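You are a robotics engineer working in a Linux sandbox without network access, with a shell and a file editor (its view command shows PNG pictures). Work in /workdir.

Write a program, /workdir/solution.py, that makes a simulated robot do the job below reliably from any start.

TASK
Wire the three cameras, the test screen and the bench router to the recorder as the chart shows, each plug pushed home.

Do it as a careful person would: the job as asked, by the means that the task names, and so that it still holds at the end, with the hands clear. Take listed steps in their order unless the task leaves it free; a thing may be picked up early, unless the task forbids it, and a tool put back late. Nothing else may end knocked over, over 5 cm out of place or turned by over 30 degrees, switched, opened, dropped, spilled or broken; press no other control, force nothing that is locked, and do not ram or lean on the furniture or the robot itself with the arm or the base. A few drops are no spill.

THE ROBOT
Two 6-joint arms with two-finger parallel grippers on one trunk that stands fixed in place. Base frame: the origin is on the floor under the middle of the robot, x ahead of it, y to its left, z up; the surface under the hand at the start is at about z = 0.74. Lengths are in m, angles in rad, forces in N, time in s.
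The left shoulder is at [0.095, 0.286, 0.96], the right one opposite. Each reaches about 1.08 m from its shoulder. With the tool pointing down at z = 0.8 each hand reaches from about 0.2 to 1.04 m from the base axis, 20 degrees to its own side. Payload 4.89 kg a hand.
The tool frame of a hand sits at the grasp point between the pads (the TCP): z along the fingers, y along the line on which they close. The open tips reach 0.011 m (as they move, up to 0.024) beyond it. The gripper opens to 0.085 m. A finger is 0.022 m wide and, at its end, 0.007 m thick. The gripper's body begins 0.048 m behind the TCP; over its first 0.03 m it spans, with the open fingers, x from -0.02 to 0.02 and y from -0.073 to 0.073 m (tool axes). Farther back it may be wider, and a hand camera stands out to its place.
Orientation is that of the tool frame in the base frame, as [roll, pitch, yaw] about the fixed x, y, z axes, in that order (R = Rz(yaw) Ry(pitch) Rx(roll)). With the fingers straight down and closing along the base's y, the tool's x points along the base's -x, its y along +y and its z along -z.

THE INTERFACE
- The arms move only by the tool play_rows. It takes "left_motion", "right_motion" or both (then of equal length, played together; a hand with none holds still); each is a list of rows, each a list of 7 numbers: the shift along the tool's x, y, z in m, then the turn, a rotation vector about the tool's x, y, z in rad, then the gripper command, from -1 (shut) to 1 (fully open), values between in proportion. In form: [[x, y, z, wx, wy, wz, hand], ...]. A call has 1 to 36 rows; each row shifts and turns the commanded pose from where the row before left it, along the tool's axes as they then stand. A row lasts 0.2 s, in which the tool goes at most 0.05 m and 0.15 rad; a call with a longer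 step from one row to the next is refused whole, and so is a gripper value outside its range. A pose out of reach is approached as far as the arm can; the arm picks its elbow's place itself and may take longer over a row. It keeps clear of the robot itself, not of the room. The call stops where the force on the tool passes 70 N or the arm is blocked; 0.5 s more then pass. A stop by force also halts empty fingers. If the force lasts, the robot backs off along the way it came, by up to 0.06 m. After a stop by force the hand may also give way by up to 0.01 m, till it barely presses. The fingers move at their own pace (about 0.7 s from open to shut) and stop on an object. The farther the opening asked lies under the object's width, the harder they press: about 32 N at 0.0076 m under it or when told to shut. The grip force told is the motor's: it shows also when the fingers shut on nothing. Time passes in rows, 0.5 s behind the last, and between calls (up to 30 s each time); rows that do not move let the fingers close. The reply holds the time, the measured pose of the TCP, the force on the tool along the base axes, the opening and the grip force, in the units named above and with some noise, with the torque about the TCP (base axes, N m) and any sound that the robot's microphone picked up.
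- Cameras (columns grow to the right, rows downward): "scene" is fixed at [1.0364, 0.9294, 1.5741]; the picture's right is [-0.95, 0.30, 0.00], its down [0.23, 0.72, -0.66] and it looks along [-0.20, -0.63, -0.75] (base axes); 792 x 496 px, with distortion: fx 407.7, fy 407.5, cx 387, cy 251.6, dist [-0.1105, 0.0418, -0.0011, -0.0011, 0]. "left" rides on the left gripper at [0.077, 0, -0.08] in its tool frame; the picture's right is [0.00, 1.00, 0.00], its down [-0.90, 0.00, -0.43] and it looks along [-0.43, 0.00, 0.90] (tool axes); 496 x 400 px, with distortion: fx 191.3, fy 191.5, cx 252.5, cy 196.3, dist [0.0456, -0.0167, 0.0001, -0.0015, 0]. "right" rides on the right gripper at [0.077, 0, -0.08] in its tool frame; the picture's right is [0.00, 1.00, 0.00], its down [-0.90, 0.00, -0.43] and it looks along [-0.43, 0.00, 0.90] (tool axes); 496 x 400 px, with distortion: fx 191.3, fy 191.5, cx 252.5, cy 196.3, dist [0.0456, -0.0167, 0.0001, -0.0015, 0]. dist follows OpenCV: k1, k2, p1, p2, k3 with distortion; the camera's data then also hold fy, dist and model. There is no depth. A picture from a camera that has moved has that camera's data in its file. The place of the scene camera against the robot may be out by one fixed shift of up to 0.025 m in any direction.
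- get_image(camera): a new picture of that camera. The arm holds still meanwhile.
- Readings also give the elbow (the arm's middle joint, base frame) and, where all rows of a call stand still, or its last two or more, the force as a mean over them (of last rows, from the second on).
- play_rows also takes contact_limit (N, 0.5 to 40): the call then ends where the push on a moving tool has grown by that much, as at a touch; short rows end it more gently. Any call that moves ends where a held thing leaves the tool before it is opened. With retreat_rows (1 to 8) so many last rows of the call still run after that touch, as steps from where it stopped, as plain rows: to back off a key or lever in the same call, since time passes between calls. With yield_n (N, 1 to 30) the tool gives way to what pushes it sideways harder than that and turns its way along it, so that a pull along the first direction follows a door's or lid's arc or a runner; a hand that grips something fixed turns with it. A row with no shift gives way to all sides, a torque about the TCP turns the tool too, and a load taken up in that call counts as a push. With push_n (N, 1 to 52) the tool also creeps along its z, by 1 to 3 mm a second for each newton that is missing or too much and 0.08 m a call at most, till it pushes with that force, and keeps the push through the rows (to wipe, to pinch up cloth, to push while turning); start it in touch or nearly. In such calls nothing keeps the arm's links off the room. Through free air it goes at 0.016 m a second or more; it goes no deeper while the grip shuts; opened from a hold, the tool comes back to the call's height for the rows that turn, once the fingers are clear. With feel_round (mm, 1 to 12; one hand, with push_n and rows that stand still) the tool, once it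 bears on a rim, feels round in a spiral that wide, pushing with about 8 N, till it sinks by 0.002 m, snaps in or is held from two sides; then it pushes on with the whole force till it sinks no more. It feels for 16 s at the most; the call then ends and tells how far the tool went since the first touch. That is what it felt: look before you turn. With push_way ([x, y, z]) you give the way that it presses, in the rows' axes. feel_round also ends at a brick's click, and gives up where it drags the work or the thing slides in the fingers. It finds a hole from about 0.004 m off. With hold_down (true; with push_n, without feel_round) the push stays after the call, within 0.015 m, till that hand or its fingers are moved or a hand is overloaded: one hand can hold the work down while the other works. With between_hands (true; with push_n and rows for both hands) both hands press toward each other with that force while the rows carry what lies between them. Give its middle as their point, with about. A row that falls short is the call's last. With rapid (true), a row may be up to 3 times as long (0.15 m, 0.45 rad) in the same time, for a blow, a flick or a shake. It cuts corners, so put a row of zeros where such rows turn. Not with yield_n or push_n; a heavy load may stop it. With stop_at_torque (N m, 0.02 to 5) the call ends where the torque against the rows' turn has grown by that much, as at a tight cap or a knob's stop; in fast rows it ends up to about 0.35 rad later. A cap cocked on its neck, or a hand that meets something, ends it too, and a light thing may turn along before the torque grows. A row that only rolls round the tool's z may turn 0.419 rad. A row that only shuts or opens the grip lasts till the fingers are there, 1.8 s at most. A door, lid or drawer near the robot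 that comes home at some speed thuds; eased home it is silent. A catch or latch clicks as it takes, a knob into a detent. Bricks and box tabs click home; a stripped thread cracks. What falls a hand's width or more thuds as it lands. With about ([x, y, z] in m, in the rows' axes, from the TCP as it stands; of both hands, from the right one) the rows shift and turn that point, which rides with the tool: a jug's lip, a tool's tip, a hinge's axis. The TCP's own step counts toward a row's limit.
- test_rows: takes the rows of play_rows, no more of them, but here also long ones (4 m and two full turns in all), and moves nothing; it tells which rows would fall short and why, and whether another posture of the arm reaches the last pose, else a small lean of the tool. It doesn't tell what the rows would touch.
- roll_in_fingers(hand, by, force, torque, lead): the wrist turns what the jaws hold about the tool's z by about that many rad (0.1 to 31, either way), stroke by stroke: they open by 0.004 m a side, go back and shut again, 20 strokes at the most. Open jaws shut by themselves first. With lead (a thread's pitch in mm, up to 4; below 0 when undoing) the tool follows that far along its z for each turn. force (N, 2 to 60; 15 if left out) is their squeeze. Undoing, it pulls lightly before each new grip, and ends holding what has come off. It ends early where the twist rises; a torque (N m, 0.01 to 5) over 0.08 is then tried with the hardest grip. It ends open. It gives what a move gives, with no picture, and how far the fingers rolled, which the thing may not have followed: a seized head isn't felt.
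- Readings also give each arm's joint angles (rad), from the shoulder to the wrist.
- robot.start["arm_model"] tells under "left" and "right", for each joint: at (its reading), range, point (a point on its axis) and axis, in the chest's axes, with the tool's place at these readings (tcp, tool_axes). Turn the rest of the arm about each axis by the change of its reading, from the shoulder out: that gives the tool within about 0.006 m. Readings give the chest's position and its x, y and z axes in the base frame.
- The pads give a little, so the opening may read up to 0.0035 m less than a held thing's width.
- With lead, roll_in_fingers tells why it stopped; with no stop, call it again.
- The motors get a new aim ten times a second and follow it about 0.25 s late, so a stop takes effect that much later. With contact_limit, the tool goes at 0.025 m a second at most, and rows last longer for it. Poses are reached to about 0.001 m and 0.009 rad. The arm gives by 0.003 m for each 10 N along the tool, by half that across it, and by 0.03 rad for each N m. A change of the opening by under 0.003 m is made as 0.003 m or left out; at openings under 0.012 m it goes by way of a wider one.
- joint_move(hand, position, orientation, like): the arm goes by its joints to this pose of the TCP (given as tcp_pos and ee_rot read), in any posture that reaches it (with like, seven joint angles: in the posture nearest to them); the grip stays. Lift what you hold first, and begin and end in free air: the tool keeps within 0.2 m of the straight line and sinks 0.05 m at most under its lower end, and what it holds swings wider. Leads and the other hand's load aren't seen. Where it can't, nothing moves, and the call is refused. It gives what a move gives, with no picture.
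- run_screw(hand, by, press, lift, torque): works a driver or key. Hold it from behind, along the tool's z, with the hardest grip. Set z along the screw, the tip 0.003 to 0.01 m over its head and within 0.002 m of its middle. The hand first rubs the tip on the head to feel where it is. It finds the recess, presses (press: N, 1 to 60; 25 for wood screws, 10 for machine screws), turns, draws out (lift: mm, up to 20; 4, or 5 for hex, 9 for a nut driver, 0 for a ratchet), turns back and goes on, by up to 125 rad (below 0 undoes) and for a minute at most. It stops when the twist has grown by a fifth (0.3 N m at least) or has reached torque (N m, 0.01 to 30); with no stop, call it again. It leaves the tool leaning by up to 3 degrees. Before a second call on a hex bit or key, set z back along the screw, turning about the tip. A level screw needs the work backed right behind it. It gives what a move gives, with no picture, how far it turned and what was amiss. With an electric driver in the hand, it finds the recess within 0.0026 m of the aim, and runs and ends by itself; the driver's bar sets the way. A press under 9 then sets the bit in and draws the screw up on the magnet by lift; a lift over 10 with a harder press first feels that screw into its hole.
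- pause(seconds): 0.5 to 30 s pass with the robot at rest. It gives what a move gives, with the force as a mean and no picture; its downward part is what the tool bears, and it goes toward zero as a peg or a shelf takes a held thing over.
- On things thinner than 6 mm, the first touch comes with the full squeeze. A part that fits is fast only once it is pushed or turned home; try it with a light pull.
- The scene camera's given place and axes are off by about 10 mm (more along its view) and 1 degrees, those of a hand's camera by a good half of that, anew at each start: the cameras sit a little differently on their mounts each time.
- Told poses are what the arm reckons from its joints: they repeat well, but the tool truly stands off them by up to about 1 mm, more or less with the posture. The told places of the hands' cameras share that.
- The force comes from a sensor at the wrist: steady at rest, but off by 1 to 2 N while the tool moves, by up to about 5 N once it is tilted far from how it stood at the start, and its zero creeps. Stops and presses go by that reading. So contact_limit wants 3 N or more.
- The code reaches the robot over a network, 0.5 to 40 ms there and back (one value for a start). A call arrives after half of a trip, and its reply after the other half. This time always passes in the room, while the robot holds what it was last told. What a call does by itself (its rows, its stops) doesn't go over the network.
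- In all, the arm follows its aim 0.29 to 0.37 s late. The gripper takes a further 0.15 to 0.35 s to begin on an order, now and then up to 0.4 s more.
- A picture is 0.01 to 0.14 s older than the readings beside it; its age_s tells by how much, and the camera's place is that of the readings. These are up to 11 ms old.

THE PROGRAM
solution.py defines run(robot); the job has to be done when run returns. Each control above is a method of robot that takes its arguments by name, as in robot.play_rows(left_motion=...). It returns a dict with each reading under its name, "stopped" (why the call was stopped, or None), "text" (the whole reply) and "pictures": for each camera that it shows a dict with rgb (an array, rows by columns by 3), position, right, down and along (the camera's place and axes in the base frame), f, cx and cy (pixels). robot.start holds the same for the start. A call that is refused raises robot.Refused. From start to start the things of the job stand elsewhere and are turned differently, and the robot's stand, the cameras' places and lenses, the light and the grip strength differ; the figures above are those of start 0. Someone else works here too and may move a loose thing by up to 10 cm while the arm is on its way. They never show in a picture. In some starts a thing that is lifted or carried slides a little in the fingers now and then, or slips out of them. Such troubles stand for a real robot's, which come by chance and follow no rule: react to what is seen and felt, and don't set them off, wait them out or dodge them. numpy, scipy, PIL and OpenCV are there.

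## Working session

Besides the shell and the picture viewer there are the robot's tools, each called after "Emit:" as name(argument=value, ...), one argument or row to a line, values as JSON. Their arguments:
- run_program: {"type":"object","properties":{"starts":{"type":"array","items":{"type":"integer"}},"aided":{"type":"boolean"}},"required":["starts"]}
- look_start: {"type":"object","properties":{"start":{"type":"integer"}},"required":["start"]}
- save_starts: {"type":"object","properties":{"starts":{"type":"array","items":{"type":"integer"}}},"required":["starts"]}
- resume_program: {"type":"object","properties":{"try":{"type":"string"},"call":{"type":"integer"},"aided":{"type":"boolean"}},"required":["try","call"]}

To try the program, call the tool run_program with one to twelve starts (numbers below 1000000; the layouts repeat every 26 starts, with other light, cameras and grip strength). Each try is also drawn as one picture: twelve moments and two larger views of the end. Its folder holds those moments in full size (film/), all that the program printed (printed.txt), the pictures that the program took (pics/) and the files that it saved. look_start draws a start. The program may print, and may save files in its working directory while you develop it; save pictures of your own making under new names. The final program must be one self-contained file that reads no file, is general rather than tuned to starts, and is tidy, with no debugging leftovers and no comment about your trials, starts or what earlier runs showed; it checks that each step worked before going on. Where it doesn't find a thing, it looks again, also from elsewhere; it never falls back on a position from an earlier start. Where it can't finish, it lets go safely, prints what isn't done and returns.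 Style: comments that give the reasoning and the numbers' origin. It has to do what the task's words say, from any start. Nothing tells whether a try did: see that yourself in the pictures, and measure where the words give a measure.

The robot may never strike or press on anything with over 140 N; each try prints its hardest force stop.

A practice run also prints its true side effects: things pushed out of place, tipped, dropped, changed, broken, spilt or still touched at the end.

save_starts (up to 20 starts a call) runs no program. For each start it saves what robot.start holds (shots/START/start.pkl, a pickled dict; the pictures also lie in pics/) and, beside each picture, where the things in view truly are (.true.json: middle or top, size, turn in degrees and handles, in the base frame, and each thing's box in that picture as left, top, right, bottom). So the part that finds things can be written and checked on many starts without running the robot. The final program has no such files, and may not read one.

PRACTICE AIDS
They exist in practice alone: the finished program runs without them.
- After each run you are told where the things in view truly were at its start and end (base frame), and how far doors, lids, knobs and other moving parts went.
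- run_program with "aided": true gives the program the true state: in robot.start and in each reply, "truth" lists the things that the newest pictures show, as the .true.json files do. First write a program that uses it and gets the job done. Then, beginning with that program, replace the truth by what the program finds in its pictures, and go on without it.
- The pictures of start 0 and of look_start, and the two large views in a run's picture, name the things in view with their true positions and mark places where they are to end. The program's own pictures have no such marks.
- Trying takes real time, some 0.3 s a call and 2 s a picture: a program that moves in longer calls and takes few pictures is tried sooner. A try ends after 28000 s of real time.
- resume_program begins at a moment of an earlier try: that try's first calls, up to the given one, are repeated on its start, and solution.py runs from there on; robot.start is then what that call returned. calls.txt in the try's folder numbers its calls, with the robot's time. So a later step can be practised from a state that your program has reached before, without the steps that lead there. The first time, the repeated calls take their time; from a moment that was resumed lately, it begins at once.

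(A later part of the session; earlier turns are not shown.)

View /workdir/runs/020_start1038/film.png

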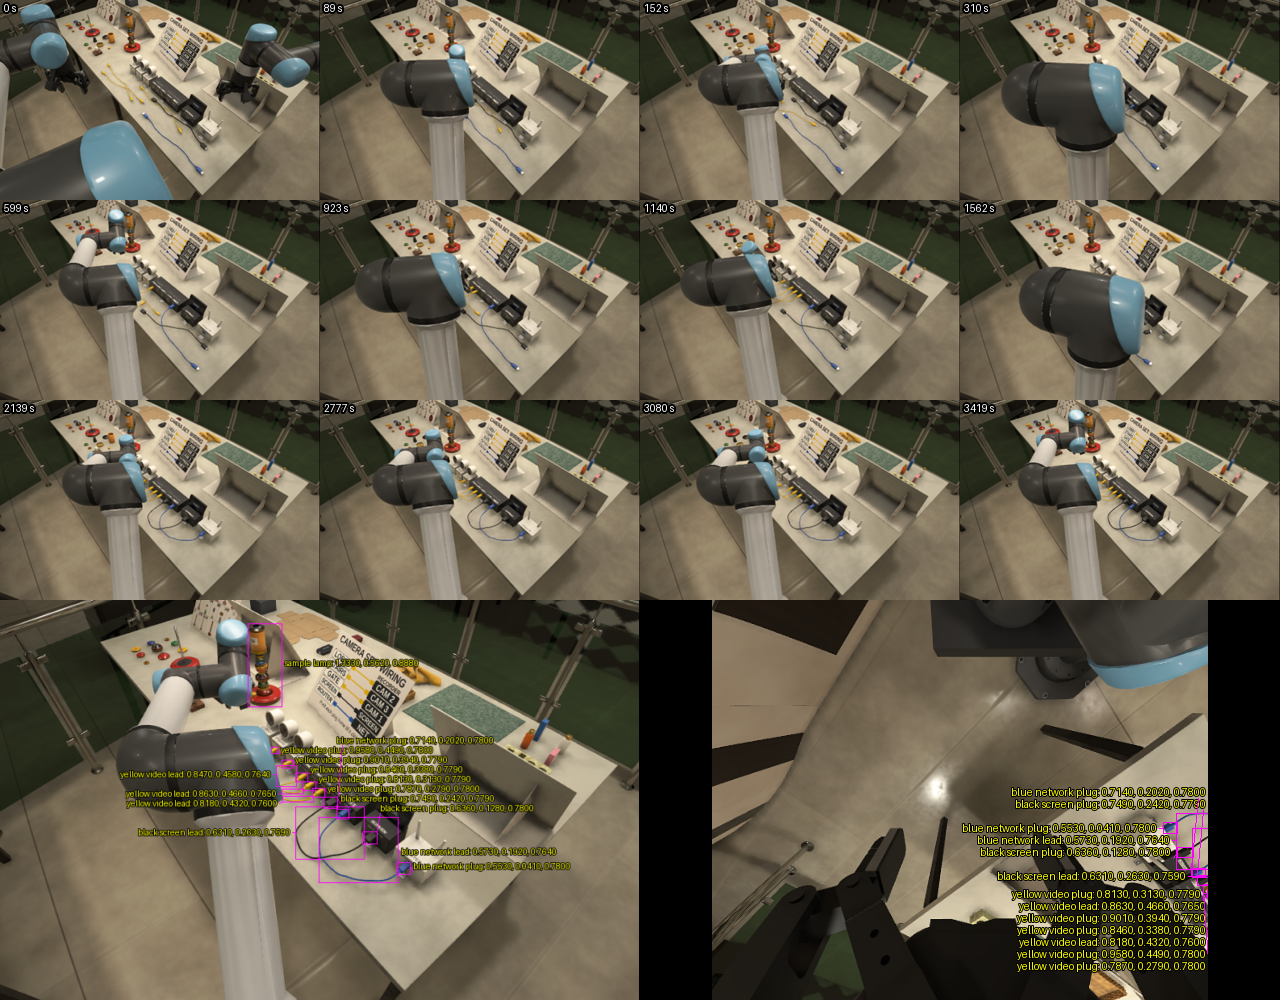

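```bash
cd /workdir; diff /tmp/src_014/p7_job.py src/p7_job.py; cat src/p0_head.py src/p1_arm.py
```

```text
7a8
> BEARING = 15.0                 # N; well over a nose's friction in its hole
10,11c11
< EMPTY = 0.0008                 # a cord between the shut fingers reads 2.5 mm
< MOST_MOVES = 45
---
> MOST_MOVES = 45                # ten plugs, and ample room for clearing and second tries
39a40
>         self.mended = Counter()                  # by socket: how often its plug was seen to again
40a42
>         self.roll = 1.0                          # the lean with which a plug was last rolled over
142c144
<             if quality > 0.5 and self.seats[name].p[1] - plug.p[1] > 0.002:     # twice the fit's error
---
>             if quality > 0.5 and self.seats[name].p[1] - plug.p[1] > 0.0035:    # the fit errs by up to 2.5 mm
147,148c149,151
<     def take(self, move):
<         """Look closely and take hold. Returns the grasp as it came out, or None."""
---
>     def aim(self, move):
>         """Hover over the grasp and look closely. Returns the grasp, corrected by what
>         shows there, or None if the lead is no longer where the survey saw it."""
156c159,160
<         arm.move(hover, guard=SNAG, settle=2)
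---
>         if not arm.move(hover, guard=SNAG, settle=2):
>             return None
158d161
<         # Someone may have moved the lead since the survey.
164,170c167,182
<         if grasp.use != "cord" and not lead.plug.socket:
<             plug, quality = fit_plug(grasp.plug, views)
<             log('  close', round(quality, 2), show(plug), 'error', error(plug)) #D
<             if quality < 0.3 or np.linalg.norm((plug.p - grasp.plug.p)[:2]) > 0.006:
<                 return None
<             grasp = grasp._replace(pose=carried(grasp.pose, grasp.plug, plug).at_height(
<                 grasp.pose.p[2] + lift_of(plug) - lift_of(grasp.plug)), plug=plug)
---
>         if grasp.use == "cord" or lead.plug.socket:
>             return grasp
>         plug, quality = fit_plug(grasp.plug, views)
>         log('  close', round(quality, 2), show(plug), 'error', error(plug)) #D
>         # Farther off than this, the fingers would no longer clear the neighbours.
>         if quality < 0.3 or np.linalg.norm((plug.p - grasp.plug.p)[:2]) > 0.006:
>             return None
>         if abs(plug.pitch) < 0.06 and lift_of(plug) < 0.0006:        # flat, within the fit's error
>             plug = plug._replace(p=np.array([*plug.p[:2], plug.half[2]]), pitch=0.0)
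>         height = grasp.pose.p[2] + lift_of(plug) - lift_of(grasp.plug)
>         return grasp._replace(pose=carried(grasp.pose, grasp.plug, plug).at_height(height), plug=plug)
> 
>     def take(self, grasp):
>         """Go down and take hold. Returns the grasp as it came out, or None if the fingers
>         met something on their way or have something else between them."""
>         arm = self.arm
179c191
<         if abs(arm.width - plug.size.width) > (0.0012 if move.goal.socket else 0.0035):
---
>         if not plug.size.height - 0.002 < arm.width < np.hypot(plug.size.width, plug.size.height):
192c204
<         arm.move(arm.within_reach(arm.pose.at_height(CLEAR_HEIGHT)), guard=SNAG)
---
>         arm.move(arm.within_reach(arm.pose.at_height(max(arm.pose.p[2], CLEAR_HEIGHT))), guard=SNAG)
201c213
<         lifted.p[1] = min(lifted.p[1], -0.06)
---
>         lifted.p[1] = min(lifted.p[1], -0.06)                # room to turn before the devices
204c216,229
<         return arm.move(*path, guard=SNAG) and arm.width > EMPTY
---
>         return arm.move(*path, guard=SNAG) and arm.holding
> 
>     def lower(self, pose):
>         """Let what the hand holds down to the height of this pose."""
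>         if self.arm.holding:
>             self.arm.move(self.arm.pose.at_height(pose.p[2] + 0.001), guard=TOUCH)
> 
>     def roll_over(self, on_side):
>         """Put down the held plug, which lay on an edge or on its narrow side, rolled on by a
>         radian. On its side, it was rolled the wrong way or its cord has twisted it back."""
>         self.roll *= -1 if on_side else 1
>         pose = Pose(np.array([min(self.arm.pose.p[0], 0.45), -0.12, 0.04]), FACING, 0.1, self.roll)
>         self.carry(pose)
>         self.lower(pose)
216c241
<             limit = 15 if clicked or short > ON_RIM else hardest
---
>             limit = BEARING if clicked or short > ON_RIM else hardest
219c244
<         arm.move(arm.measured(), pressing=True)
---
>         arm.move(arm.measured(), pressing=True)              # ease off, lest the arm spring forward
227c252,253
<         front = home.moved([np.median(self.misses or 0), -0.019, 0])
---
>         home = home.tilted(np.radians(TEST['tilts'].pop(0)), seat.tip) if TEST.get('tilts') else home #D
>         front = home.moved([np.median(self.misses or 0), -0.019, 0])     # the longest nose is 13 mm
237c263
<         if not arm.clicked and short > ON_RIM and arm.width > EMPTY:
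---
>         if not arm.clicked and short > ON_RIM and arm.holding:
240,243d265
<         if not arm.clicked and abs(short) < ON_RIM and arm.width > EMPTY:
<             before = arm.pose.p[1]
<             arm.move(arm.pose.tilted(np.radians(6), seat.along(seat.half[0])), turn=0.04)
<             short = self.press(home.p[1] + arm.pose.p[1] - before, free, hardest)
249,250c271,273
<         """Let go of a plug that is part way in and push it on by its shoulders, with the
<         fingers on either side of its sleeve; True if it is home then."""
---
>         """Take a plug that is part way in by its sleeve, where the fingers can slide only as
>         far as its shoulders, and push harder. Let go of, it also settles in line with its
>         hole. True if it clicks."""
256,264c279,287
<         arm.move(home.moved(-0.014 * INWARD), step=0.01)
<         arm.grip(0.0092)
<         arm.move(arm.pose, settle=2)
<         arm.clicked = False
<         short = self.press(home.p[1], arm.force, HARDEST_PUSH)
<         log('  shove', short, arm.clicked) #D
<         arm.move(arm.pose.moved(-0.002 * INWARD))
<         arm.grip(0.016)
<         return arm.clicked or abs(short) < 0.001
---
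>         arm.move(home.moved(-(ON_RIM + 0.002) * INWARD), step=0.01, settle=2)
>         free, arm.clicked = arm.force, False
>         arm.grip(0.0)
>         self.press(home.p[1], free, HARDEST_PUSH)
>         log('  shove', round(home.p[1] - arm.pose.p[1], 4), arm.clicked) #D
>         arm.grip(max(arm.width + 0.008, 0.013))
>         if arm.clicked:
>             self.proud.discard(seat.socket)
>         return arm.clicked
270,278c293,295
<     def deliver(self, move, grasp):
<         """Bring the held plug to its goal; False if it had to go back, or was lost."""
<         arm, socket, goal = self.arm, move.lead.plug.socket, move.goal
<         there = carried(grasp.pose, grasp.plug, goal)
<         if socket and not goal.socket:
<             self.proud.add(socket)               # till a survey shows that it is out
<             self.draw_back()
<         if not goal.socket:
<             done = self.carry(there)
---
>     def plug_in(self, move, home):
>         """Bring the held plug to its socket and push it home; True if it is."""
>         arm, seat = self.arm, move.goal
280,287c297,322
<         elif socket or self.carry(there.moved(-0.04 * INWARD), 0.4 if move.lead.other.socket else 1.0):
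<             self.seated.add(goal.socket)
<             self.proud.add(goal.socket)
<             short = 0.001 if socket else self.insert(there, goal)
<             if short == 0 or short < ON_RIM and arm.width > EMPTY and self.shove(goal):
<                 self.proud.remove(goal.socket)
<             if short < ON_RIM:
<                 return goal.socket not in self.proud
---
>         if not self.carry(home.moved(-0.04 * INWARD), 0.4 if move.lead.other.socket else 1.0):
>             return False
>         self.seated.add(seat.socket)                         # unless the next survey finds it empty
>         short = self.insert(home, seat)
>         if short == 0:
>             return True
>         self.proud.add(seat.socket)
>         if short < ON_RIM and arm.holding:
>             return self.shove(seat)
>         self.draw_back()
>         return False
> 
>     def make(self, move):
>         """Make a move, up to letting go; False if the plug did not get to its goal."""
>         arm, plug, goal = self.arm, move.lead.plug, move.goal
>         grasp = self.aim(move)
>         grasp = grasp and self.take(grasp)
>         if not grasp:
>             return False
>         if plug.socket and goal.socket:
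>             return self.shove(goal)
>         if goal.socket and abs(arm.width - plug.size.width) > 0.0012:    # thrice the reading's step
>             self.roll_over(on_side=arm.width < plug.size.width)
>             return False
>         if plug.socket:
>             self.proud.add(plug.socket)                      # till a survey shows that it is out
289,292c324,328
<             done = False
<         else:
<             done = False
<         if not done and not socket and arm.width > EMPTY:
---
>         there = carried(grasp.pose, grasp.plug, goal)
>         if goal.socket and self.plug_in(move, there):
>             return True
>         done = not goal.socket and self.carry(there)
>         if not done and not plug.socket and arm.holding:     # put it back where it lay
295,296c331
<         if arm.width > EMPTY:
<             arm.move(arm.pose.at_height(there.p[2] + 0.001), guard=TOUCH)
---
>         self.lower(there)
299,300c334,336
<     def mend(self, leads, failures):
<         """A move that pushes a proud plug home or takes one out of a wrong socket, or None."""
---
>     def mend(self, leads):
>         """A move that takes a plug out of a wrong socket or sees to one that is not home, or
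>         None. That one is pushed on and taken out for a fresh try by turns, five times in all."""
303c339
<                 plug = end.plug
---
>                 plug, tries = end.plug, self.mended[end.plug.socket]
306c342
<                 if wrong or plug.socket in self.proud:
---
>                 if (wrong or plug.socket in self.proud) and tries < 5:
310,312c346,348
<                     for grasp in clear_grasps(self.arm, grasps, points, failures)[:1]:
<                         if grasp.cost < 10:      # else it has failed three times
<                             return Move(end, aside if wrong else plug, grasp, 0.0)
---
>                     for grasp in clear_grasps(self.arm, grasps, points, []):
>                         self.mended[plug.socket] += 1
>                         return Move(end, aside if wrong or tries % 2 else plug, grasp, 0.0)
320c356
<             move = self.mend(leads, failures)
---
>             move = self.mend(leads)
323c359
<                 move = self.mend(leads, failures)
---
>                 move = self.mend(leads)
332,333c368,370
<                 grasp = self.take(move)
<                 if not (grasp and self.deliver(move, grasp)):
---
>                 if self.make(move):
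>                     shifted = [] if move.goal.socket else shifted + [move.goal]
>                 else:
336,337d372
<                 else:
<                     shifted = [] if move.goal.socket else shifted + [move.goal]
353c388
<         job.let_go()
---
>     job.let_go()
"""Wire three cameras, a test screen and a router to a recorder, as the chart shows.

The left hand's camera finds the row of devices, reads the chart and measures the ten
sockets. Then, move by move: survey the table and trace the five leads from plug to plug;
pick a plug to put into its socket or, if others lie in the way, in a freer place; look at
it closely, take it, and push it in till it clicks. Every move is planned from a new survey,
so a plug that has slipped, or a lead that someone has moved, is taken from where it now
lies. At the end the pairing and the depth of all ten plugs are checked by sight.
"""
import itertools
from collections import Counter, namedtuple

import cv2
import numpy as np
from scipy import ndimage
from scipy.optimize import least_squares
from scipy.spatial import cKDTree
from scipy.spatial.transform import Rotation

# All geometry is in the bench frame, in metres: the origin is on the table under the
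# recorder's CAM 1 socket, x runs to the right along the row of devices, y into their
# fronts, z up. Where that frame lies is found anew from the pictures. The sizes below
# are those of the equipment, measured in calibrated hand-camera pictures.

TABLE_HEIGHT = 0.74            # in the base frame, from the robot's description
TABLE_FRONT, TABLE_RIGHT = -0.218, 0.615
UP = np.array([0.0, 0.0, 1.0])
INWARD = np.array([0.0, 1.0, 0.0])
FACING = np.pi / 2             # heading of a plug that points into its socket

# A plug is a rounded box with a metal nose before it and a sleeve behind it. Its own
# axes: x toward the nose, y across, z up.
Kind = namedtuple("Kind", "length width height rounding nose leads")
KINDS = {
    "yellow": Kind(0.030, 0.013, 0.013, 0.0035, 0.010, 3),
    "black": Kind(0.030, 0.021, 0.012, 0.0020, 0.009, 1),
    "blue": Kind(0.028, 0.015, 0.013, 0.0012, 0.013, 1),
}
SLEEVE = 0.010
CORD_LENGTH, CORD_RADIUS = 0.356, 0.0022     # from sleeve to sleeve

SOCKET_HEIGHT = 0.040
SOCKETS = {                    # name: (kind, place along the row)
    "LOBBY": ("yellow", -0.237), "STAIRS": ("yellow", -0.157), "GATE": ("yellow", -0.077),
    "CAM 1": ("yellow", 0.0), "CAM 2": ("yellow", 0.042), "CAM 3": ("yellow", 0.084),
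    "SCREEN": ("black", 0.138), "NET": ("blue", 0.190),
    "TEST SCREEN": ("black", 0.298), "ROUTER": ("blue", 0.418),
}
RECORDER = ("CAM 1", "CAM 2", "CAM 3", "SCREEN", "NET")

# What the hand has to keep clear of, as boxes (x0, x1, y0, y1, z0, z1).
DEVICES = np.array(
    [(x - 0.032, x + 0.032, 0.0, 0.07, 0.0, 0.066) for x in (-0.237, -0.157, -0.077)]
    + [(x - 0.027, x + 0.027, 0.017, 0.07, 0.066, 0.129) for x in (-0.237, -0.157, -0.077)]
    + [(-0.025, 0.223, 0.0, 0.11, 0.0, 0.066),       # recorder
       (0.249, 0.348, 0.0, 0.07, 0.0, 0.066),        # screen's foot
       (0.245, 0.351, 0.037, 0.07, 0.066, 0.142),    # screen
       (0.368, 0.468, 0.0, 0.07, 0.0, 0.066),        # router
       (0.378, 0.458, 0.048, 0.06, 0.066, 0.138),    # its aerials
       (-0.6, 0.7, 0.13, 0.5, 0.0, 0.28)])           # the chart and leaflet behind the row


class GiveUp(Exception):
    """The job cannot go on."""


def unit(v):
    return v / np.maximum(np.linalg.norm(v, axis=-1, keepdims=True), 1e-12)


def wrap(angle):
    return (angle + np.pi) % (2 * np.pi) - np.pi


def near_facing(heading):
    """The same heading within half a turn of FACING, as the wrist's last joint needs it."""
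    return FACING + wrap(heading - FACING)


def level(heading):
    return np.array([np.cos(heading), np.sin(heading), 0.0])


def turned(axes, *angles):
    """Rotation matrix of successive turns about the moving axes named."""
    return Rotation.from_euler(axes, angles if len(angles) > 1 else angles[0]).as_matrix()


def ramp(value, zero, one):
    return np.clip((value - zero) / (one - zero), 0, 1)


def box_gap(out):
    """Distance to a box from how far a point lies outside it along each axis."""
    return np.linalg.norm(np.maximum(out, 0), axis=-1) + np.minimum(out.max(-1), 0)


def device_gap(points):
    """Distance from each point to the nearest device, negative inside one."""
    p = np.asarray(points)[..., None, :]
    return box_gap(np.maximum(DEVICES[:, 0::2] - p, p - DEVICES[:, 1::2])).min(-1)


def table_margin(point):
    return min(point[1] - TABLE_FRONT, TABLE_RIGHT - point[0])


# ------------------------------------------------------------------------------ the arm

FULL_OPENING = 0.0853
FINGER_END, FINGER_HALF = 0.024, 0.011   # tips beyond the TCP when nearly shut; half width
GIVE = 0.0003                            # m that the arm yields for each newton
EMPTY = 0.0008                           # a cord between the shut fingers reads 2.5 mm


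class Pose(namedtuple("Pose", "p heading tilt lean", defaults=(0.0, 0.0))):
    """A pose of the TCP. The hand's camera looks along the heading; tilt swings the
    fingers from straight down toward it, and lean rolls the hand about it."""

    @property
    def R(self):
        return turned("ZXY", self.heading, self.lean, -self.tilt) * [-1.0, 1.0, -1.0]

    def moved(self, shift):
        return self._replace(p=self.p + shift)

    def backed(self, distance):
        return self.moved(-distance * self.R[:, 2])

    def at_height(self, z):
        return self._replace(p=np.array([self.p[0], self.p[1], z]))

    def tilted(self, angle, about):
        pose = self._replace(tilt=self.tilt + angle)
        return pose._replace(p=about + pose.R @ ((self.p - about) @ self.R))

    def toward(self, other, share):
        return Pose(*(a + (b - a) * share for a, b in zip(self, other)))


def finger_outline(z, opening):
    """Half depth, and inner and outer half width, of the gripper at tool height z: from
    the robot's description and, for the linkage, from pictures of it."""
    zs = [-0.17, -0.095, -0.080, -0.065, -0.050, -0.022, -0.015, FINGER_END]
    half = opening / 2
    depth = np.interp(z, zs, [0.038, 0.038, 0.02, 0.02, 0.02, 0.015, 0.014, FINGER_HALF])
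    outer = np.interp(z, zs, [0.038, 0.045, 0.070, 0.070, 0.052 + half / 2,
                              0.030 + half, 0.014 + half, 0.013 + half])
    return depth, np.where(z > -0.048, half, 0.0), outer


class Arm:
    """One arm, moved by poses in the bench frame."""

    def __init__(self, robot, side):
        self.robot, self.side, self.reply = robot, side, robot.start
        self.axes, self.origin = np.eye(3), TABLE_HEIGHT * UP
        self.opening, self.clicked = FULL_OPENING, False
        self.pose = self.measured(0.0)
        model = robot.start["arm_model"][side]
        point, axis = np.array(model["point"]), np.array(model["axis"])
        self.shoulder = point[0] + robot.start["chest position"]
        self.span = np.linalg.norm(np.cross(point[[3, 4]] - point[[1, 3]], axis[1]), axis=1).sum()
        self.side_step = (point[6] - point[0]) @ axis[1]
        self.wrist_link = (point[6] - point[4]) @ axis[5]
        self.hand_length = abs((model["tcp"] - point[5]) @ axis[6])
        self.roll_range = model["range"][6]

    def set_frame(self, axes, origin):
        turn = Rotation.from_matrix(axes.T @ self.axes).as_rotvec()[2]
        self.axes, self.origin = axes, origin
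        self.pose = self.measured(self.pose.heading + turn)

    def read(self, name):
        return np.array(self.reply[f"{self.side}_{name}"])

    def measured(self, near=None):
        near = self.pose.heading if near is None else near
        R = self.axes.T @ Rotation.from_euler("xyz", self.read("ee_rot")).as_matrix()
        heading, lean, tilt = Rotation.from_matrix(R * [-1.0, 1.0, -1.0]).as_euler("ZXY")
        return Pose((self.read("tcp_pos") - self.origin) @ self.axes,
                    near + wrap(heading - near), -tilt, lean)

    @property
    def force(self):
        return self.read("wrist_force") @ self.axes

    @property
    def width(self):
        return float(self.read("grip_width"))

    @property
    def holding(self):
        return self.opening == 0 and self.width > EMPTY

    def spare_reach(self, pose):
        """How far the elbow is from stretched at this pose (m); -1 if the last joint
        would pass its stop. The wrist's three axes give this in closed form."""
        R = pose.R
        wrist = pose.p - self.hand_length * R[:, 2] - (self.shoulder - self.origin) @ self.axes
        out = max(np.hypot(wrist[0], wrist[1]), 0.2)
        swing = np.arctan2(wrist[1], wrist[0]) - np.arcsin(self.side_step / out)
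        hinge = level(swing + np.pi / 2)
        roll = np.arctan2(-np.cross(hinge, R[:, 1]) @ R[:, 2], hinge @ R[:, 1])
        ahead = np.arctan2(self.axes[0, 1], self.axes[0, 0])
        rough = pose.heading - ahead - wrap(swing - ahead)
        roll = rough + wrap(roll - rough)
        if not self.roll_range[0] + 0.1 < roll < self.roll_range[1] - 0.1:
            return -1.0
        return self.span - np.linalg.norm(wrist - self.wrist_link * unit(np.cross(R[:, 2], hinge)))

    def within_reach(self, pose):
        """The pose, drawn toward the shoulder as far as it takes to reach it."""
        home = unit(((self.shoulder - self.origin) @ self.axes - pose.p) * [1, 1, 0])
        for _ in range(60):
            if not -1 < self.spare_reach(pose) < 0.008:
                break
            pose = pose.moved(0.005 * home)
        return pose

    def play(self, rows, **options):
        grip = 2 * self.opening / FULL_OPENING - 1
        rows = [[*map(float, row), float(grip)] for row in rows]
        self.reply = self.robot.play_rows(**{f"{self.side}_motion": rows}, **options)
        self.clicked |= any(line.startswith("heard") and "snap" in line for line in self.reply["text"].splitlines())

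    def move(self, *goals, step=0.04, turn=0.14, guard=None, settle=0, pressing=False):
        """Go through the poses in straight lines; False if a touch or a stop ended it.
        Rows add to the commanded pose, which under load leads the measured one: so a
        pressing move starts from the last command, a free one from the reading."""
        path = [self.pose if pressing else self.measured()]
        for goal in goals:
            last = path[-1]
            angle = np.linalg.norm(np.subtract(goal[1:], last[1:])) * (1 + abs(np.sin(goal.lean)))
            count = int(max(np.linalg.norm(goal.p - last.p) / step, angle / turn)) + 1
            path += [last.toward(goal, (k + 1) / count) for k in range(count)]
        path += [path[-1]] * settle
        frames = [pose.R for pose in path]
        rows = [np.r_[(b.p - a.p) @ Ra, Rotation.from_matrix(Ra.T @ Rb).as_rotvec()]
                for a, b, Ra, Rb in zip(path, path[1:], frames, frames[1:])]
        for first in range(0, len(rows), 36):
            self.play(rows[first:first + 36], **({"contact_limit": guard} if guard else {}))
            if self.reply["stopped"]:
                self.pose = self.measured(path[min(first + 18, len(rows))].heading)
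                return False
        self.pose = path[-1]
        return True

    def feel(self, way):
        """Feel round for the hole whose rim the held thing bears on, pressing this way."""
        self.play([np.zeros(6)] * 5, push_n=14, feel_round=4, push_way=[*map(float, way @ self.pose.R)])
        self.pose = self.measured()

    def grip(self, opening):
        self.opening = opening
        self.play([np.zeros(6)])
```

```bash
cd /workdir; cat dev/t_stats.py; cat dev/hooks.py
```

```text
import glob,re,sys,numpy as np
np.set_printoptions(precision=2,suppress=True,linewidth=200)
E=[];F=[]
for f in sorted(sum([glob.glob(f'runs/{p}*/log.txt') for p in sys.argv[1:]],[])):
    for m in open(f).read().split('MOVE ')[1:]:
        c=re.search(r'close \S+ (\w+)\(\S+?,\S+?,(\d+) .*error \[(.*)\]',m); fr=re.search(r'front \[(.*)\]',m)
        if c and fr:
            e=list(map(float,c[3].split())); t=list(map(float,fr[1].split()))
            body=m[m.index('front'):]; pre=body.split('heard: snap')[0]
            Fy=[-float(x.split()[1]) for x in re.findall(r'F \[(.*?)\]',pre)]
            z=[float(x.split()[2]) for x in re.findall(r' p \[(.*?)\]',pre)]
            rock=np.any(np.diff(z)<-1.5) if len(z)>1 else False
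            E.append(e+t+[max(Fy),'feel' in m,rock,'shove' in m,['yel','bla','blu'].index(c[1])]); F.append(f.split('/')[1])
E=np.array(E); print(len(E),'feel',E[:,13].sum(),'rock',E[:,14].sum(),'shove',E[:,15].sum())
print('xyz err mean',E[:,:3].mean(0),'sd',E[:,:3].std(0),'heading sd',E[:,3].std())
print('true pitch hist',np.unique(E[:,5],return_counts=True))
for k in (0,0.3,0.5,0.7,1): print('shrink',k,'pitch err sd',(k*E[:,4]-E[:,5]).std().round(2),'max',abs(k*E[:,4]-E[:,5]).max())
print('big true',E[abs(E[:,5])>=3][:,[4,5,2]].T)
print('front z',E[:,9].mean(),E[:,9].std(),'pitch',E[:,11].mean(),E[:,11].std(),'corr z',np.corrcoef(E[:,9],E[:,2])[0,1])
print('feel cases: z,pitch,head,kind',E[E[:,13]>0][:,[9,11,10,16]].T)
for k in range(3): print(k,'force pct',np.percentile(E[E[:,16]==k,12],[10,50,90,100]))
print([(F[i],E[i,12],int(E[i,16])) for i in np.nonzero(E[:,14])[0]])

# ---- development hooks
import pickle, traceback, time
LOG=open('log.txt','w')
np.set_printoptions(precision=4,suppress=True,linewidth=200)
def log(*a):
    print(*a,file=LOG); LOG.flush()
REC=None
def mark(tag): REC.tag=tag
def plain(x):
    if isinstance(x,tuple) and hasattr(x,'_fields'): return {'__':type(x).__name__,'v':[plain(y) for y in x]}
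    if isinstance(x,list): return [plain(y) for y in x]
    if isinstance(x,dict): return {k:plain(y) for k,y in x.items()}
    return x
def keep(tag,**k):
    pickle.dump(dict(note=tag,call=REC.calls,axes=REC.job.arm.axes,origin=REC.job.arm.origin,mount=REC.job.mount,**plain(k)),REC.f); REC.f.flush()
def error(p):
    T=[x for x in truthplugs(REC.truth,(REC.job.arm.axes,REC.job.arm.origin)) if x.kind==p.kind]
    if not T: return None
    tr=min(T,key=lambda x:np.linalg.norm(x.p-p.p))
    return np.r_[(p.p-tr.p)*1000,np.degrees([wrap(p.heading-tr.heading),p.pitch,tr.pitch,p.roll])].round(1)
def error_near(pose):
    T=truthplugs(REC.truth,(REC.job.arm.axes,REC.job.arm.origin))
    if not T: return None
    tr=min(T,key=lambda x:np.linalg.norm(x.p-pose.backed(-0.02).p))
    return np.r_[tr.p*1000,np.degrees([wrap(tr.heading),tr.pitch])].round(1)
TR=[]; TEST={}
def checked(leads,n): return audit(leads,TR[-n:],(REC.job.arm.axes,REC.job.arm.origin))
class Rec:
    def __init__(s,robot):
        s.r=robot; s.start=robot.start; s.Refused=robot.Refused; s.last={k:v for k,v in robot.start.items() if k!='pictures'}; s.f=open('rec.pkl','wb'); s.n=0; s.calls=0
        pickle.dump(s.last,s.f); s.job=None; s.tag=''; s.truth=None
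    def get_image(s,camera):
        r=s.r.get_image(camera=camera); s.calls+=1
        p=dict(r['pictures'][camera]); p['rgb']=cv2.imencode('.png',p['rgb'])[1]
        j=s.job
        pickle.dump(dict(cam=camera,tag=s.tag,pic=p,last=s.last,truth=r.get('truth'),call=s.calls,axes=j.arm.axes,origin=j.arm.origin,mount=j.mount),s.f); s.f.flush(); s.n+=1; s.truth=r.get('truth'); TR.append(s.truth)
        return r
    def play_rows(s,**k):
        r=s.r.play_rows(**k); s.last={k:v for k,v in r.items() if k!='pictures'}; s.calls+=1
        extra=[l for l in r['text'].split('\n') if not l.startswith(('time','left_','right_','chest','left joints','right joints'))]
        a=s.job.arm
        if s.tag not in('','survey','inspect') or r['stopped'] or 'heard' in r['text']:
            log('     ',s.calls,round(r['time']),{q:v for q,v in k.items() if 'motion' not in q and 'way' not in q} or '','p',((r['left_tcp_pos']-a.origin)@a.axes*1000).round(1),'F',(r['left_wrist_force']@a.axes).round(1),'w',round(r['left_grip_width']*1000,1),r['left_grasp_force'],extra or '')
        return r
    def pause(s,**k):
        r=s.r.pause(**k); s.last={k:v for k,v in r.items() if k!='pictures'}; s.calls+=1; return r
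_run=run
def run(robot):
    global REC
    REC=Rec(robot)
    try: _run(REC)
    except Exception:
        log(traceback.format_exc()); print(traceback.format_exc()[-600:])
```

```bash
cd /workdir; python dev/t_stats.py 011 013 014 019; awk '/^MOVE 22 /,/^MOVE 25 /' runs/020*/log.txt | cut -c1-260 | head -90
```

```text
320 feel 25.0 rock 8.0 shove 2.0
xyz err mean [0.03 0.53 0.17] sd [1.09 0.84 0.42] heading sd 15.211401944630014
true pitch hist (array([0., 1., 2., 3., 5., 7.]), array([314,   2,   1,   1,   1,   1]))
shrink 0 pitch err sd 0.52 max 7.0
shrink 0.3 pitch err sd 0.53 max 5.89
shrink 0.5 pitch err sd 0.58 max 5.15
shrink 0.7 pitch err sd 0.68 max 5.0
shrink 1 pitch err sd 0.86 max 5.0
big true [[-0.1  0.   3.7]
 [ 3.   5.   7. ]
 [-0.1 -2.3 -0.5]]
front z 39.23156250000001 0.6378460304758117 pitch -1.959375 1.1353301763694121 corr z -0.6567990466346972
feel cases: z,pitch,head,kind [[39.9 39.9 40.1 39.2 40.2 39.2 39.4 38.7 37.9 38.4 38.6 39.3 39.9 39.1 39.  38.  39.  39.  39.3 39.  39.1 39.9 39.  39.  39.1]
 [-5.  -1.  -3.   0.  -3.  -2.  -2.  -2.  -7.  -2.  -2.  -2.  -2.  -2.  -2.  -9.  -4.  -2.  -2.  -2.  -2.  -2.  -2.  -2.  -2. ]
 [90.  90.9 89.  91.  89.  90.  90.  90.  90.  91.  90.  90.  90.1 90.1 90.1 90.1 89.1 90.1 90.  90.1 90.1 90.  90.1 90.1 90. ]
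 [ 2.   2.   1.   1.   2.   0.   2.   0.   0.   0.   0.   0.   0.   2.   0.   0.   2.   0.   0.   0.   0.   0.   0.   0.   0. ]]
0 force pct [ 9.1  14.45 21.4  34.  ]
1 force pct [11.2  16.1  21.95 39.7 ]
2 force pct [ 9.96 13.55 19.   31.  ]
[('011_start5', np.float64(35.1), 1), ('013_start12', np.float64(34.0), 0), ('013_start9', np.float64(28.6), 2), ('014_start23', np.float64(33.7), 0), ('014_start8', np.float64(28.7), 0), ('019_start1038', np.float64(26.1), 1), ('019_start1038', np.float64(28.6), 0), ('019_start1038', np.float64(39.7), 1)]
MOVE 22 yel(-100,-131,12 h106 p-6) -> GATE -4.66 push [106.  25.   0.] 0.34
      959 1949  p [ -98.8 -113.9  109.6] F [-0.4 -1.1  0.3] w 21.2 0.1 
      961 1951  p [ -89.6 -165.7  155.4] F [-0.1 -0.9  0. ] w 24.0 0.1 
      962 1955 {'contact_limit': 7.0} p [ -90.  -166.    86.4] F [-0.4 -1.1  0.4] w 24.0 0.1 
  there [1.0, 1.0]
  close 0.95 yel(-100,-130,11 h104 p-3) error [ -1.4   0.6  -1.1   0.3  -3.1 -11.   -2.4]
      964 1957 {'contact_limit': 4.0} p [ -96.  -148.7   49.7] F [ 0.1 -1.6  0.2] w 24.0 0.0 
      965 1959 {'contact_limit': 4.0} p [ -96.8 -140.1   31.4] F [-0.3 -1.4  0.1] w 24.0 0.2 
      966 1960  p [ -96.8 -140.1   31.6] F [-0.2 -1.5  0.6] w 13.2 30.1 
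      967 1966 {'contact_limit': 7.0} p [-76.8 -63.7  87.2] F [-0.5 -1.9 -0.1] w 13.2 29.9 
      968 1969 {'contact_limit': 7.0} p [-76.3 -45.2  60.5] F [-0.1 -1.6  0.1] w 13.2 30.0 
      969 1970  p [-76.4 -43.8  59.3] F [-0.4 -1.6  0.5] w 13.2 30.5 
  front [-76.1 -34.1  39.8  90.   -9. ]
      971 1971  p [-76.6 -42.4  59.3] F [-0.4 -1.4  0.2] w 13.2 29.9 
      972 1971  p [-76.1 -40.4  59.1] F [-0.5 -1.6  0.2] w 13.2 29.6 
      973 1972  p [-76.5 -38.5  59.2] F [-0.6 -1.4  0. ] w 13.2 29.4 
      974 1973  p [-76.1 -36.3  59.5] F [-0.8 -1.3 -0.2] w 13.2 30.1 
      975 1974  p [-76.4 -34.8  59.3] F [-0.1 -1.1  0. ] w 13.2 29.8 
      976 1975  p [-75.9 -33.   59.1] F [-1.  -4.  -0.5] w 13.2 29.8 
      977 1975  p [-76.3 -32.1  57.7] F [-0.4 -6.9 -1.2] w 13.2 29.5 
      978 1976  p [-75.7 -30.4  56.6] F [-0.2 -7.7 -3.3] w 13.2 29.5 
      979 1977  p [-75.8 -30.2  56.7] F [  1.8 -14.1  -0.2] w 13.2 29.9 
      980 1978  p [-75.8 -29.7  56.9] F [  2.3 -19.    0.7] w 13.2 30.0 
      981 1978  p [-75.8 -29.2  56.8] F [  4.1 -23.1   1.2] w 13.2 29.3 
      982 1979  p [-75.8 -29.2  56.9] F [-0.7 -2.3  2.2] w 13.2 29.5 
      983 1980  p [-75.8 -29.3  55.9] F [-0.2 -0.9  0.1] w 20.8 0.1 
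      984 1982  p [-75.6 -57.5  58. ] F [-0.1 -0.7  0. ] w 20.8 0.1 
      985 1983  p [-75.6 -57.5  58.2] F [-0.2 -0.8  0.8] w 2.8 29.6 
      986 1984  p [-76.4 -56.2  58.3] F [ 0.8 -3.9  0.8] w 2.8 30.2 
      987 1985  p [-76.6 -55.3  58.2] F [ 1.2 -6.7  1. ] w 2.8 29.7 
      988 1986  p [-76.6 -55.   58.1] F [ 0.8 -9.8  0.2] w 2.8 29.9 
      989 1986  p [-76.6 -54.7  58.2] F [  1.  -15.4   0.8] w 3.2 25.3 
      990 1987  p [-76.7 -54.7  58. ] F [  1.9 -19.3   1.5] w 3.2 25.7 
      991 1988  p [-76.9 -54.5  58. ] F [  2.3 -25.2   1.6] w 3.2 25.6 
      992 1989  p [-76.8 -54.4  58. ] F [  0.  -29.1   1.5] w 3.2 25.7 
      993 1990  p [-76.7 -53.7  58.3] F [  1.1 -33.4   1.9] w 3.2 26.0 
      994 1991  p [-76.6 -53.6  58.3] F [  2.4 -37.6   2.4] w 3.2 26.3 
      995 1991  p [-76.7 -52.7  58.9] F [  2.3 -41.3   1.8] w 3.2 26.3 
      996 1992  p [-76.8 -52.1  59.2] F [  3.5 -46.    3.4] w 3.2 26.7 
      997 1993  p [-75.1 -46.4  65.1] F [  4.1 -37.2   9.6] w 3.2 26.6 ['heard: snap']
      998 1994  p [-74.5 -45.6  65.1] F [  3.8 -40.8  10.9] w 3.2 26.6 
      999 1995  p [-74.4 -47.6  65. ] F [ 1.8 -7.8  0.6] w 3.2 26.0 
  shove -0.0037 True
      1000 1997  p [-74.7 -49.8  65. ] F [-0.4 -0.8  0.1] w 12.8 0.0 
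      1001 1999 {'contact_limit': 7.0} p [-74.7 -63.  111.8] F [-0.4 -1.6  0.1] w 12.8 0.0 
      1002 2002 {'contact_limit': 7.0} p [-74.2 -67.5 155.5] F [-0.1 -1.2 -0.2] w 12.8 0.1 
  seen 19+10 11+10 9 11 11  OFF CAM 2[-1.  5. -0.  2.]
  leads ['CAM 1~yel(-77,-14,40 h89 p0)', 'yel(-289,-155,7 h185 p2)~CAM 2', 'yel(-244,-97,7 h167 p1)~CAM 3', 'SCREEN~TEST SCREEN', 'NET~ROUTER']
MOVE 23 yel(-77,-14,40 h89 p0) -> yel(-317,-113,6 h180 p0) -2.9 shift [89. 15. -9.] 0.37
      1019 2031  p [-77.6 -59.7 108.6] F [-0.4 -1.3  0.8] w 12.8 0.1 
      1021 2032  p [-90.1 -39.  155.7] F [-0.1 -1.4  0.6] w 22.8 0.0 
      1022 2035 {'contact_limit': 7.0} p [-90.6 -38.2 120. ] F [-0.4 -1.1  1. ] w 22.8 0.0 
  there [1.0, 1.0]
  close 1.0 yel(-76,-10,36 h91 p-2) error [-1.1  4.8 -4.   1.3 -1.6  0.  -1.7]
      1024 2038 {'contact_limit': 4.0} p [-82.4 -24.1  77.5] F [-0.6 -1.1  0.7] w 22.8 0.0 
      1025 2039 {'contact_limit': 4.0} p [-79.8 -18.7  59.2] F [-0.2 -1.5  1. ] w 22.8 0.0 
      1026 2040  p [-78.8 -18.8  59.6] F [ 1.6 -2.3  2. ] w 13.6 29.8 
      1027 2041 {'contact_limit': 7.0} p [-78.6 -18.9  60. ] F [ 2.3 -3.   0.9] w 13.6 29.6 ["stopped in row 1 (left hand): the force on the tool changed by as much as was asked; the commanded pose now lies on the row's line, as far along as the tool got"]
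      1028 2042 {'contact_limit': 7.0} p [-78.6 -18.9  60. ] F [ 2.5 -2.6 -0.3] w 13.2 29.8 ["stopped in row 1 (left hand): the force on the tool changed by as much as was asked; the commanded pose now lies on the row's line, as far along as the tool got"]
      1029 2043 {'contact_limit': 4.0} p [-78.7 -18.9  60. ] F [ 3.5 -1.1  0. ] w 13.2 29.6 
  FAILED
      1030 2045  p [-78.7 -18.9  60.1] F [-0.5 -1.2  0.6] w 21.2 0.1 
      1031 2048 {'contact_limit': 7.0} p [-87.7 -32.4 108.6] F [-0.4 -1.6  0.5] w 21.2 0.1 
      1032 2050 {'contact_limit': 7.0} p [-86.  -32.2 155.2] F [ 0.1 -1.3  0.2] w 21.2 0.0 
  seen 17+11 11+11 9 11 11  OFF CAM 2[-1.  5. -0.  2.]
  leads ['CAM 1~yel(-77,-15,40 h91 p-0)', 'yel(-288,-155,7 h185 p3)~CAM 2', 'yel(-244,-97,7 h168 p2)~CAM 3', 'TEST SCREEN~SCREEN', 'NET~ROUTER']
MOVE 24 yel(-77,-15,40 h91 p-0) -> yel(-317,-113,6 h180 p0) -1.5 cord [72.  5.  0.] 1.16
      1049 2079  p [-77.7 -59.7 110.1] F [-0.3 -1.3  0.2] w 21.2 0.1 
      1051 2080  p [-78.6 -58.2 155.3] F [-0.4 -0.8  0.4] w 14.0 0.0 
      1052 2083 {'contact_limit': 7.0} p [-78.8 -58.  122.2] F [-0.4 -1.2  0.8] w 14.0 0.1 
  there [1.0, 1.0]
      1054 2085 {'contact_limit': 4.0} p [-77.6 -54.4  82. ] F [-0.3 -1.1  1.1] w 14.0 0.0 
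      1055 2087 {'contact_limit': 4.0} p [-77.7 -53.3  62.4] F [-0.3 -1.3  0.6] w 14.0 0.0 
      1056 2088  p [-78.  -53.4  62.6] F [-1.4 -2.4  1. ] w 3.2 29.5 
      1057 2089 {'contact_limit': 7.0} p [-78.  -53.9  68.1] F [-2.2 -0.4 -3.3] w 3.2 29.7 ["stopped in row 1 (left hand): the force on the tool changed by as much as was asked; the commanded pose now lies on the row's line, as far along as the tool got"]
      1058 2090 {'contact_limit': 7.0} p [-78.2 -53.8  68.6] F [-1.1 -0.4 -3.8] w 3.2 30.0 ["stopped in row 1 (left hand): the force on the tool changed by as much as was asked; the commanded pose now lies on the row's line, as far along as the tool got"]
      1059 2091 {'contact_limit': 4.0} p [-78. -54.  66.] F [-1.3  0.1  1. ] w 3.2 30.3 
  FAILED
      1060 2092  p [-78.1 -54.1  64.7] F [-0.2 -0.9  0.7] w 13.2 0.1 
      1061 2095 {'contact_limit': 7.0} p [-79.3 -57.5 114.5] F [-0.4 -1.3  0. ] w 13.2 0.0 
      1062 2097 {'contact_limit': 7.0} p [-80.  -58.6 155.1] F [-0.4 -0.6  0.2] w 13.2 0.1 
  seen 16+6 11+6 9 11 11  OFF CAM 2[-1.  5. -0.  2.]
  leads ['CAM 1~yel(-77,-15,41 h91 p2)', 'CAM 2~yel(-289,-155,7 h185 p2)', 'CAM 3~yel(-244,-97,7 h167 p2)', 'SCREEN~TEST SCREEN', 'NET~ROUTER']
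MOVE 25 yel(-77,-15,41 h91 p2) -> yel(-317,-113,6 h180 p0) -2.54 cord [57.  5.  0.] 1.25
```

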